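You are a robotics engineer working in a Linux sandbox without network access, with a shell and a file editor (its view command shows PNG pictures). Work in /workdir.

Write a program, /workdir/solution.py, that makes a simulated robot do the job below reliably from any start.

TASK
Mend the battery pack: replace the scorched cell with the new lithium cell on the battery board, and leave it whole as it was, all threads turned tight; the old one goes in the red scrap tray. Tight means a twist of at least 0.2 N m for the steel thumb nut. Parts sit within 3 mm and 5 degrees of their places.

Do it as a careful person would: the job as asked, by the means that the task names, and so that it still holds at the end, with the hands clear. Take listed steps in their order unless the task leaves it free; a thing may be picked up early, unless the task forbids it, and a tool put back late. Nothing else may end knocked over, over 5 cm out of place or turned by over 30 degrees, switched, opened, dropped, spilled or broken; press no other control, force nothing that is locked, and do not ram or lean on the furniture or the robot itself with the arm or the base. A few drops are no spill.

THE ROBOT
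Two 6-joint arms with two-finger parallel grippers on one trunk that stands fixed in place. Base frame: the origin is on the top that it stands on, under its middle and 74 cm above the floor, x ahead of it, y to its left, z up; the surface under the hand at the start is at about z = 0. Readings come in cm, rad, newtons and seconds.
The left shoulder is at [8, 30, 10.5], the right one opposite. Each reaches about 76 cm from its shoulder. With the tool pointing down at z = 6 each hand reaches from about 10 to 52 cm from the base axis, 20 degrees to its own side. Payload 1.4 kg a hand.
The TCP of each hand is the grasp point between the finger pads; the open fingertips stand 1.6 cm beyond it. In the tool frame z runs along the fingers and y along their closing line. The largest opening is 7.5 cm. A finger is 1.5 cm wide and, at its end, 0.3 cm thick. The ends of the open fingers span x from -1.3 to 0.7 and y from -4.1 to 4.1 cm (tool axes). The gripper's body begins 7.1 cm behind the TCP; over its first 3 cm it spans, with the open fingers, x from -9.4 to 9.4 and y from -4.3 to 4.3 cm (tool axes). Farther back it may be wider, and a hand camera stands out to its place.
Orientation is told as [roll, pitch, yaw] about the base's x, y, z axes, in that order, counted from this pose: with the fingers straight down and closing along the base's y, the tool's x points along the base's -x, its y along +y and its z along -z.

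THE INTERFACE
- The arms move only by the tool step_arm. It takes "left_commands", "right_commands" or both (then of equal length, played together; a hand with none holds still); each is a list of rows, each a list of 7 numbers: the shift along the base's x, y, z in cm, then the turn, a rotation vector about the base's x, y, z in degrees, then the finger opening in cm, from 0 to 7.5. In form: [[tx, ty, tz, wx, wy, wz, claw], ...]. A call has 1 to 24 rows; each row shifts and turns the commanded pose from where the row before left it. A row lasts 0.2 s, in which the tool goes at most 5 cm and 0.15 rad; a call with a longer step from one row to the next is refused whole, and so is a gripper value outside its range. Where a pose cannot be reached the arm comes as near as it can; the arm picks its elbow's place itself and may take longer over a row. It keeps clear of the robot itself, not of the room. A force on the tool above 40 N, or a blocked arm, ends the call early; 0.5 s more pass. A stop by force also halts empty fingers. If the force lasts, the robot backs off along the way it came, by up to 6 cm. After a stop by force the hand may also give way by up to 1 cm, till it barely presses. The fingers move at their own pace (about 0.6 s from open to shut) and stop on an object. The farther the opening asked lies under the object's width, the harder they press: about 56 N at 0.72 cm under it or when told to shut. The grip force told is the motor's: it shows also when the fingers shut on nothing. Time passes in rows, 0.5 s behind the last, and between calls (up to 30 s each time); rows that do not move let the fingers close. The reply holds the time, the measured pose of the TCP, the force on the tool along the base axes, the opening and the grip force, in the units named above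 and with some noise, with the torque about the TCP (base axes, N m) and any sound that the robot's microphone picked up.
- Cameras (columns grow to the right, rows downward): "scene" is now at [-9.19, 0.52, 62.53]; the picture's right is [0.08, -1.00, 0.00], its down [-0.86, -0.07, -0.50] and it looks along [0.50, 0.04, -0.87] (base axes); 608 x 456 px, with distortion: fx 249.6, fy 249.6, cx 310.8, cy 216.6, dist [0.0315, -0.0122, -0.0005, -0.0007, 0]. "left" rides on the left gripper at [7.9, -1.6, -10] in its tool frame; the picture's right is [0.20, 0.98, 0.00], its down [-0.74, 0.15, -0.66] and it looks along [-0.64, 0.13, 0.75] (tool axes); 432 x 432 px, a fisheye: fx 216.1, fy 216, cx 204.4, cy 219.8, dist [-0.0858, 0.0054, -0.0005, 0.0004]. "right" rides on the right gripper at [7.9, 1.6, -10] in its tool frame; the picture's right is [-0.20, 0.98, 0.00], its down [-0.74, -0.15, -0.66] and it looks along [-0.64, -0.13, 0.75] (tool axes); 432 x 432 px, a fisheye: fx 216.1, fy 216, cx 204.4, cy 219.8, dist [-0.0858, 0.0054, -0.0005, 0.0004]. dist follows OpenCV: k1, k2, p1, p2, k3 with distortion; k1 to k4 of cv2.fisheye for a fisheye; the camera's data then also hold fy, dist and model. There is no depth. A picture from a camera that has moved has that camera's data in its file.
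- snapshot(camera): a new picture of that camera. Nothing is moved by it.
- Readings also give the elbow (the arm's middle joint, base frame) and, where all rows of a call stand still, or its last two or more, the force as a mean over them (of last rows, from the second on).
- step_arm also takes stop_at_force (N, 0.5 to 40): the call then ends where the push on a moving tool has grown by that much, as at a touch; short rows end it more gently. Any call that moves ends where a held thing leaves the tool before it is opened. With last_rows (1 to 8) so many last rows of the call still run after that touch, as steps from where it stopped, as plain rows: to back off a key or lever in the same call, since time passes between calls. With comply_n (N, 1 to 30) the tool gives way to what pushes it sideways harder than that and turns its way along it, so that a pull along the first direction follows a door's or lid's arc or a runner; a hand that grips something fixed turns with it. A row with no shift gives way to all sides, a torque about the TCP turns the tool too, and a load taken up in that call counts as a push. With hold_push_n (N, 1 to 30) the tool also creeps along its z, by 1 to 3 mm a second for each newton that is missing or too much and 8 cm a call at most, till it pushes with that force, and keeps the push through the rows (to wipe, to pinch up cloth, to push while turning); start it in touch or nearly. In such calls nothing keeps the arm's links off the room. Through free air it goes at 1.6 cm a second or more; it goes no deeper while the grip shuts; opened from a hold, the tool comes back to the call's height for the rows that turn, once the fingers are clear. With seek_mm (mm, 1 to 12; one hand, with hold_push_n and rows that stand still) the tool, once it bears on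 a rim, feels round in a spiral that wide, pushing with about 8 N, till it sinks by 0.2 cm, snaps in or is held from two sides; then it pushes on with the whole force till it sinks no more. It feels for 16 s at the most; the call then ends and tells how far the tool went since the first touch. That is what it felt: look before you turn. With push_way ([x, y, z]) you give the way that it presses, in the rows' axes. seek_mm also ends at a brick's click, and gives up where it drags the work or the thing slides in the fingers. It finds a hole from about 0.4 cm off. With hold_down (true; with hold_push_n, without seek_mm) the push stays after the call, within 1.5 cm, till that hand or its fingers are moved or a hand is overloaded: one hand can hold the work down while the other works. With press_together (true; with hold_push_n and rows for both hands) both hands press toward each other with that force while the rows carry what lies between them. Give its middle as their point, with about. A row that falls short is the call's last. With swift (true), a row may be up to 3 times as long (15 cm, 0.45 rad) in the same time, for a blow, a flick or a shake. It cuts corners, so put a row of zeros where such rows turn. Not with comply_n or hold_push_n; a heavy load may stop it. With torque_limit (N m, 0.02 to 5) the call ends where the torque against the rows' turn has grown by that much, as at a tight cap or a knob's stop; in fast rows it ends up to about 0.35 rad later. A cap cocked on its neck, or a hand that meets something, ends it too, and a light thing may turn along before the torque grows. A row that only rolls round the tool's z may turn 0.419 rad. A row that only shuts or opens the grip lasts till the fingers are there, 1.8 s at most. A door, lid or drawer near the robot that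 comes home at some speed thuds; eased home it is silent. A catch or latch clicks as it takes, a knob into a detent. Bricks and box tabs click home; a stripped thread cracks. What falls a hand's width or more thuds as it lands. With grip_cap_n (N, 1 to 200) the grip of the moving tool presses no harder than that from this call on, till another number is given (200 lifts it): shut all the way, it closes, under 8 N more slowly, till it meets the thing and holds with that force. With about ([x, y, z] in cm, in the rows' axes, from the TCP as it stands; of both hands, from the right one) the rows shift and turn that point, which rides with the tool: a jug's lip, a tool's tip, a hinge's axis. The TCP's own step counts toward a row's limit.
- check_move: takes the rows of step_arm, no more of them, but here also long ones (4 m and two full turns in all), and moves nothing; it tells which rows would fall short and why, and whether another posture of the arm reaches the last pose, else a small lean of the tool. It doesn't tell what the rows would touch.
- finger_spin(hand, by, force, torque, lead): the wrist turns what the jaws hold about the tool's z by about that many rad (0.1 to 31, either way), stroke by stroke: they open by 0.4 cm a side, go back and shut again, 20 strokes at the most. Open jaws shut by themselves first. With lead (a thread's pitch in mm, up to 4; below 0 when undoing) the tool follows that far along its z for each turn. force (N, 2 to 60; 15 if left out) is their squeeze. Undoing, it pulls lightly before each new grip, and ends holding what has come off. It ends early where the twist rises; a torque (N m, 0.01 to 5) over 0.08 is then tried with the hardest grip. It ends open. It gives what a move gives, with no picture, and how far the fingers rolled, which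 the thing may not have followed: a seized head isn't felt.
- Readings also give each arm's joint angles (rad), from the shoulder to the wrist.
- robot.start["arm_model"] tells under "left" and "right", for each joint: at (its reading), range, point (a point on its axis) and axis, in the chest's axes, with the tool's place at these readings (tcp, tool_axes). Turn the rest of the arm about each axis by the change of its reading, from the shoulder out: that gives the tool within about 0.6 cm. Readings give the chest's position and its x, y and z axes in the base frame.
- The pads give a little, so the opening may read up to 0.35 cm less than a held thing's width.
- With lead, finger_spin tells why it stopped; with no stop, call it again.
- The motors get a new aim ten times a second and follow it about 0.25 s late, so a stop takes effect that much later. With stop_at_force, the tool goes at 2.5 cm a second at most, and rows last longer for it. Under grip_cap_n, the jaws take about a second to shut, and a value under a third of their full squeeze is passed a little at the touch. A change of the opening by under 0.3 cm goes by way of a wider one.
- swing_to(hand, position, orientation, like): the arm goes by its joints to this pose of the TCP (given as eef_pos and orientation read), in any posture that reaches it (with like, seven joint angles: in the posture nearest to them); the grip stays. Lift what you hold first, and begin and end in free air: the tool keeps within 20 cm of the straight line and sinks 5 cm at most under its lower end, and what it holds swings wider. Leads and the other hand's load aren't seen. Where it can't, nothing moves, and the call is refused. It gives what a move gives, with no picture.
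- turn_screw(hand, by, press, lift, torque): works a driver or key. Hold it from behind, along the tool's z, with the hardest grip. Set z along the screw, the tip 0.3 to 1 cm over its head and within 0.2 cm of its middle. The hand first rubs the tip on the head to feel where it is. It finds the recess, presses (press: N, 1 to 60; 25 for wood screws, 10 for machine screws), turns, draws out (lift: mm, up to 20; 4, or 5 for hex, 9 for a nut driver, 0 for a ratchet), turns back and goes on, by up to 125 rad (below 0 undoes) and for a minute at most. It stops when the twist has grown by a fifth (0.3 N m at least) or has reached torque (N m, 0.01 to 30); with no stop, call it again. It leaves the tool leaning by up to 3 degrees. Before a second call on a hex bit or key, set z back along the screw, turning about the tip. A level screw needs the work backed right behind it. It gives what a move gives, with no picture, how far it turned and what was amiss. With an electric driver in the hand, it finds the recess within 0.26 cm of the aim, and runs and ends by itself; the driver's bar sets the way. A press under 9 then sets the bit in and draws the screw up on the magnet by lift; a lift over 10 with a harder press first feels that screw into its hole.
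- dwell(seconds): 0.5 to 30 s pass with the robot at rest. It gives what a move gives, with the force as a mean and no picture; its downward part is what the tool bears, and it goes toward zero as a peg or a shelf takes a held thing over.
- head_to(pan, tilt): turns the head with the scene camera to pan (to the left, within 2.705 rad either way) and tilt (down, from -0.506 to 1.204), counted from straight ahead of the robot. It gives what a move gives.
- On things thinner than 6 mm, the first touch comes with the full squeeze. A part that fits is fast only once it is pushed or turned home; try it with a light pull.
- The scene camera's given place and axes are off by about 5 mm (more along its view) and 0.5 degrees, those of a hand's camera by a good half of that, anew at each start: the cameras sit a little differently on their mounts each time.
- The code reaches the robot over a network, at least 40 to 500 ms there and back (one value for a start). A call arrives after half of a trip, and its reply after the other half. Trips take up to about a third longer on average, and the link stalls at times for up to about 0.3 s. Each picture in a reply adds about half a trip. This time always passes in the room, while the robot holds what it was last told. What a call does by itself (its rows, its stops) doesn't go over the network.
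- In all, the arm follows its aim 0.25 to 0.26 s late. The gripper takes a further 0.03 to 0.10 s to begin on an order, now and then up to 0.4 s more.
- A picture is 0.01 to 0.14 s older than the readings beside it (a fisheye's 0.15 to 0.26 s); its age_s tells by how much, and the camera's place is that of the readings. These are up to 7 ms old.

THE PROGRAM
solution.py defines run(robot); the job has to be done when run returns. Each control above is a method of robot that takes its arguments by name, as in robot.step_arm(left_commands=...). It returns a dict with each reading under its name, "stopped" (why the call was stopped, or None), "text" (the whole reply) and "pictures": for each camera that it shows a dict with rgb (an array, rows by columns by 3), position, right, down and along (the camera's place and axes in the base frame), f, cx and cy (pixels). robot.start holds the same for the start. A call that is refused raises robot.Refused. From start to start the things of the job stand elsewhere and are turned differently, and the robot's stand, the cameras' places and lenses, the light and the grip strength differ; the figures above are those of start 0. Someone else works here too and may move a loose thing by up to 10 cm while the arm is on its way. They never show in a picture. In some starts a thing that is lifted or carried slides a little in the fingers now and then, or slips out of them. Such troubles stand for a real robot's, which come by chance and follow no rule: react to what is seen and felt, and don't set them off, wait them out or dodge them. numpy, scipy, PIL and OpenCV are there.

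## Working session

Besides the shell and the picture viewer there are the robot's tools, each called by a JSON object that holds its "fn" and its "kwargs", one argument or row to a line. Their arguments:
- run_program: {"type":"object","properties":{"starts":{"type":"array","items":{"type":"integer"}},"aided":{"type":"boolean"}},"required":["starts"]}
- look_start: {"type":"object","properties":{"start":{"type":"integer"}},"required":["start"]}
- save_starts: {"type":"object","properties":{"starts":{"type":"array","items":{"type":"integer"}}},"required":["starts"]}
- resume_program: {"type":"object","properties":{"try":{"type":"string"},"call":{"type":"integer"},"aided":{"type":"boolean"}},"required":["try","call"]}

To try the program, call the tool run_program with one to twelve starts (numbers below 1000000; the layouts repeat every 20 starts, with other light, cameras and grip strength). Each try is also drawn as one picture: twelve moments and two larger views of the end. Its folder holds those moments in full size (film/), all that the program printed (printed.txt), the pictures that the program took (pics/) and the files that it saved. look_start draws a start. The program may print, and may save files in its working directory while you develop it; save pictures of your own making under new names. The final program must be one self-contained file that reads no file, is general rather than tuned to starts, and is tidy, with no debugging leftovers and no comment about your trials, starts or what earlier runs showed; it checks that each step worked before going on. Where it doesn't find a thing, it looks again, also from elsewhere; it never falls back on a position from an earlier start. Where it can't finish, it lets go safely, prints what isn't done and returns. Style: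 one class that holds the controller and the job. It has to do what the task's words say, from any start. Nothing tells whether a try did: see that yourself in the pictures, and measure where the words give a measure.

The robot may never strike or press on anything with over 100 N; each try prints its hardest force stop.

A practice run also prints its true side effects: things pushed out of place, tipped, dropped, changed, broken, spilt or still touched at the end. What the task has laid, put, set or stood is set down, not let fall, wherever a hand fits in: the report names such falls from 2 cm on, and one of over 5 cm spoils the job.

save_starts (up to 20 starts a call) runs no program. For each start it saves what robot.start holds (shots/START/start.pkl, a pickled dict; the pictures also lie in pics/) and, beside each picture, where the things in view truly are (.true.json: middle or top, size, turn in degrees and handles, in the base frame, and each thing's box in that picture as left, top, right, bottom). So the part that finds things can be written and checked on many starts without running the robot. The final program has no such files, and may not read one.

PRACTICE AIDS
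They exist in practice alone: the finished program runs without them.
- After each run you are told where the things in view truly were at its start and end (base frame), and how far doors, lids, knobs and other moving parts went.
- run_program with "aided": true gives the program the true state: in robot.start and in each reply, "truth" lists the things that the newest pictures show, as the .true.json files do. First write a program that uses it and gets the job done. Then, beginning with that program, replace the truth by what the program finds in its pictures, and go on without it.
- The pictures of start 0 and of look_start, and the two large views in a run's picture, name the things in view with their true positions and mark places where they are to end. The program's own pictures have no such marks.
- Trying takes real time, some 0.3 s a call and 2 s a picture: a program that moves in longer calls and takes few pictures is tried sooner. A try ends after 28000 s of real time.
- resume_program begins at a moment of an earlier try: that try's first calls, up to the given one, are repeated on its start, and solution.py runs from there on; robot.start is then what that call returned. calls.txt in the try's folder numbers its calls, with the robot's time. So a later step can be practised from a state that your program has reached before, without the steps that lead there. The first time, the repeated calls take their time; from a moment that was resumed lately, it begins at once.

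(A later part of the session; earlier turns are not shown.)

View /workdir/v/m.png

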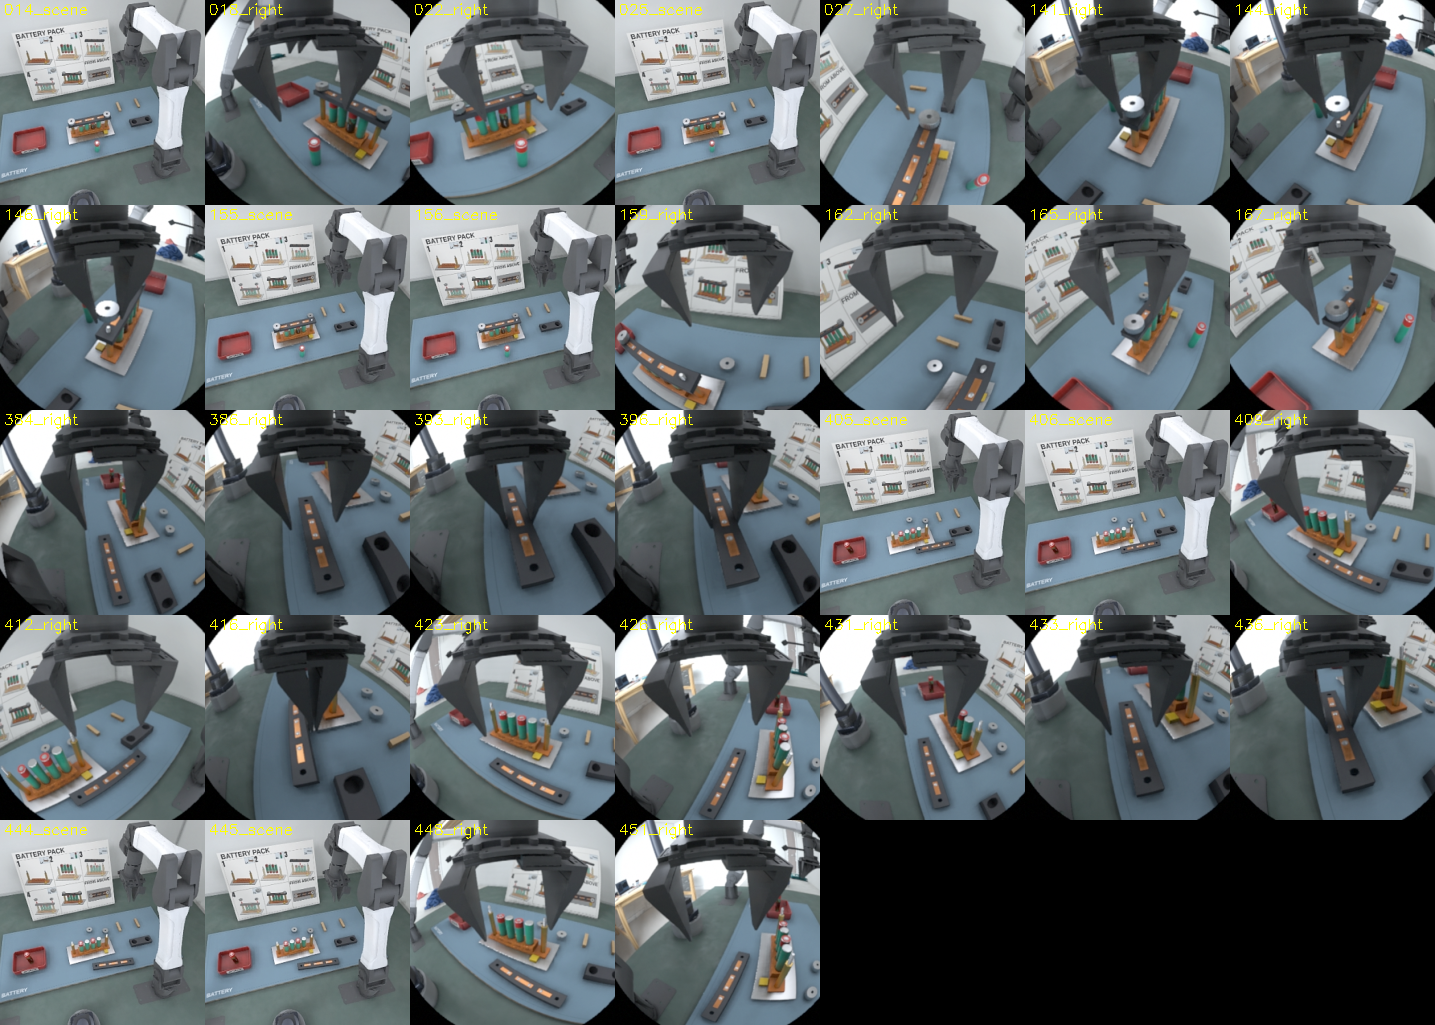

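```bash
cd /workdir; cmp solution.py runs/036_start156/solution.py && echo "solution.py is the version just run"; grep -nE "open\(|pickle|imwrite|imread|truth|TODO|debug|trial|savez|np\.load" solution.py; grep -nE "^class |^def run|print\(" solution.py; tail -75 solution.py; python3 - <<'E'
import numpy as np
# holder xy, turn; new cell; bar xy, turn; left nut; right nut (end truth of the last run)
D={144:((31.5,2.2),-89,(31.5,1.0),(31.5,2.3),-89,(31.5,9.0),(31.6,-4.6)),
145:((31.3,-8.2),-93,(31.2,-9.4),(31.3,-8.2),-93,(31.6,-1.4),(30.9,-15.0)),
146:((31.6,1.9),-91,(31.6,.7),(31.7,2.0),-91,(31.8,8.7),(31.5,-4.9)),
147:((31.8,-2.8),-95,(31.7,-4.0),(31.8,-2.7),-95,(32.4,4.0),(31.1,-9.6)),
148:((30.3,-7.7),-92,(30.3,-8.9),(30.4,-7.7),-92,(30.5,-.9),(30.1,-14.5)),
149:((26.9,2.0),-90,(26.9,.8),(26.9,2.1),-90,(26.9,8.8),(26.8,-4.8)),
150:((31.3,-3.2),-88,(31.3,-4.4),(31.3,-3.1),-88,(31.0,3.6),(31.5,-10.0)),
151:((26.9,-12.8),-94,(26.8,-14.0),(26.9,-12.8),-94,(27.3,-6.0),(26.4,-19.6)),
152:((31.7,-8.0),-94,(31.6,-9.2),(31.7,-8.0),-94,(32.1,-1.2),(31.3,-14.8)),
153:((26.2,-8.1),-91,(26.2,-9.3),(26.2,-8.0),-91,(26.4,-1.3),(26.1,-14.9)),
154:((31.2,-8.2),-91,(31.2,-9.4),(31.2,-8.2),-91,(31.4,-1.4),(31.1,-15.0)),
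156:((26.2,-13.0),-88,(26.2,-14.2),(26.2,-13.0),-88,(25.9,-6.2),(26.5,-19.8))}
for s,(h,a,c,b,ba,l,r) in D.items():
    t=np.radians(a+90); y=np.array([-np.sin(t),np.cos(t)]); h=np.array(h)
    print(s,[round(10*float(np.linalg.norm(np.array(p)-h-k*y)),1) for p,k in((c,-1.2),(b,0),(l,6.8),(r,-6.8))],'mm; bar turn',ba-a)
E
```

```text
solution.py is the version just run
1150:        trials = [(0, [.02, .03, .02, .005, .003, .005, .03], (2, 1.5)),
1156:            for drop, spread, reaches in trials)
370:class PackMender:
1872:                print(f'Not done: {what} ({trouble}).')
1875:            print(f'Not done: {what}.')
1878:            print(f'Not done: take the hands away ({trouble}).')
1881:def run(robot):
            view = self.look(hand)
            self.check_hold(hand, view)
            seen = self.spot(view, self.tray)
            if seen is not None:
                self.tray.T = seen
            elif not self.still_there(view, self.tray):
                self.seek(self.tray)
            if norm(gap(self.tray.T, planned)[:3]) < 1.:
                self.set_down(hand, tool @ hand.grip)
                if not self.still_there(self.look(hand), cell):
                    self.seek(cell)
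                if self.scrapped():
                    return
                raise RuntimeError('the scorched cell is not in the tray')
        raise RuntimeError('the tray does not stay in one place')

    def take_off(self, thing):
        """Takes a nut or the bar off the pack and lays it on the mat."""
        self.empty_hands()
        if thing.T is None:
            self.seek(thing)
        if thing.T[2, 3] > 5:
            self.park(self.unscrew(thing) if thing.kind is NUT and thing.seat is not None else self.fetch(thing))

    def back_off(self):
        """Opens the fingers that carry nothing and takes the hands away."""
        for hand in self.hands:
            if hand.load is None and hand.claw < 1:
                self.rest(hand)
                self.rest(hand, min(7.5, hand.width + 1.6))
            if hand.away:
                self.rise(hand)
        self.make_way(None)

    def attempt(self, step, *things):
        """Does a step, and begins it anew after a trouble. Returns the last trouble if it never worked."""
        trouble = None
        for _ in range(8):
            try:
                if trouble and self.board is not None:
                    self.back_off()
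                    self.find_pack()
                return step(*things)
            except Exception as error:
                trouble = error
        return trouble

    def withdraw(self):
        """Sets down what the hands still hold and takes them away."""
        self.empty_hands()
        self.back_off()

    def mend(self):
        """Does the whole job, and prints what could not be done."""
        steps = [('find the things', self.warm_up), ('find the scorched cell', self.find_scorched),
                 *[(f'take off the {thing.name}', self.take_off, thing) for thing in (*self.nuts, self.bar)],
                 ('put the scorched cell in the tray', self.scrap),
                 ('put in the new cell', self.insert, self.new, SLOT_RIM - SLOT_FLOOR),
                 ('put back the contact bar', self.insert, self.bar, STUD_TOP - POST_TOP),
                 *[(f'screw on the {nut.name}', self.screw_on, nut) for nut in self.nuts]]
        while steps:
            what, *step = steps.pop(0)
            trouble = self.attempt(*step)
            if trouble:
                print(f'Not done: {what} ({trouble}).')
                break
        for what, *_ in steps:
            print(f'Not done: {what}.')
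        trouble = self.attempt(self.withdraw)
        if trouble:
            print(f'Not done: take the hands away ({trouble}).')


def run(robot):
    PackMender(robot).mend()
144 [0.2, 1.0, 1.2, 0.2] mm; bar turn 0
145 [0.4, 0.0, 0.6, 0.5] mm; bar turn 0
146 [0.2, 1.4, 0.8, 0.2] mm; bar turn 0
147 [0.1, 1.0, 0.3, 1.1] mm; bar turn 0
148 [0.4, 1.0, 0.4, 0.4] mm; bar turn 0
149 [0.0, 1.0, 0.0, 1.0] mm; bar turn 0
150 [0.4, 1.0, 0.6, 0.4] mm; bar turn 0
151 [0.2, 0.0, 0.8, 0.3] mm; bar turn 0
152 [0.2, 0.0, 0.8, 0.8] mm; bar turn 0
153 [0.2, 1.0, 0.8, 0.2] mm; bar turn 0
154 [0.2, 0.0, 0.8, 0.2] mm; bar turn 0
156 [0.4, 0.0, 0.6, 0.6] mm; bar turn 0
```

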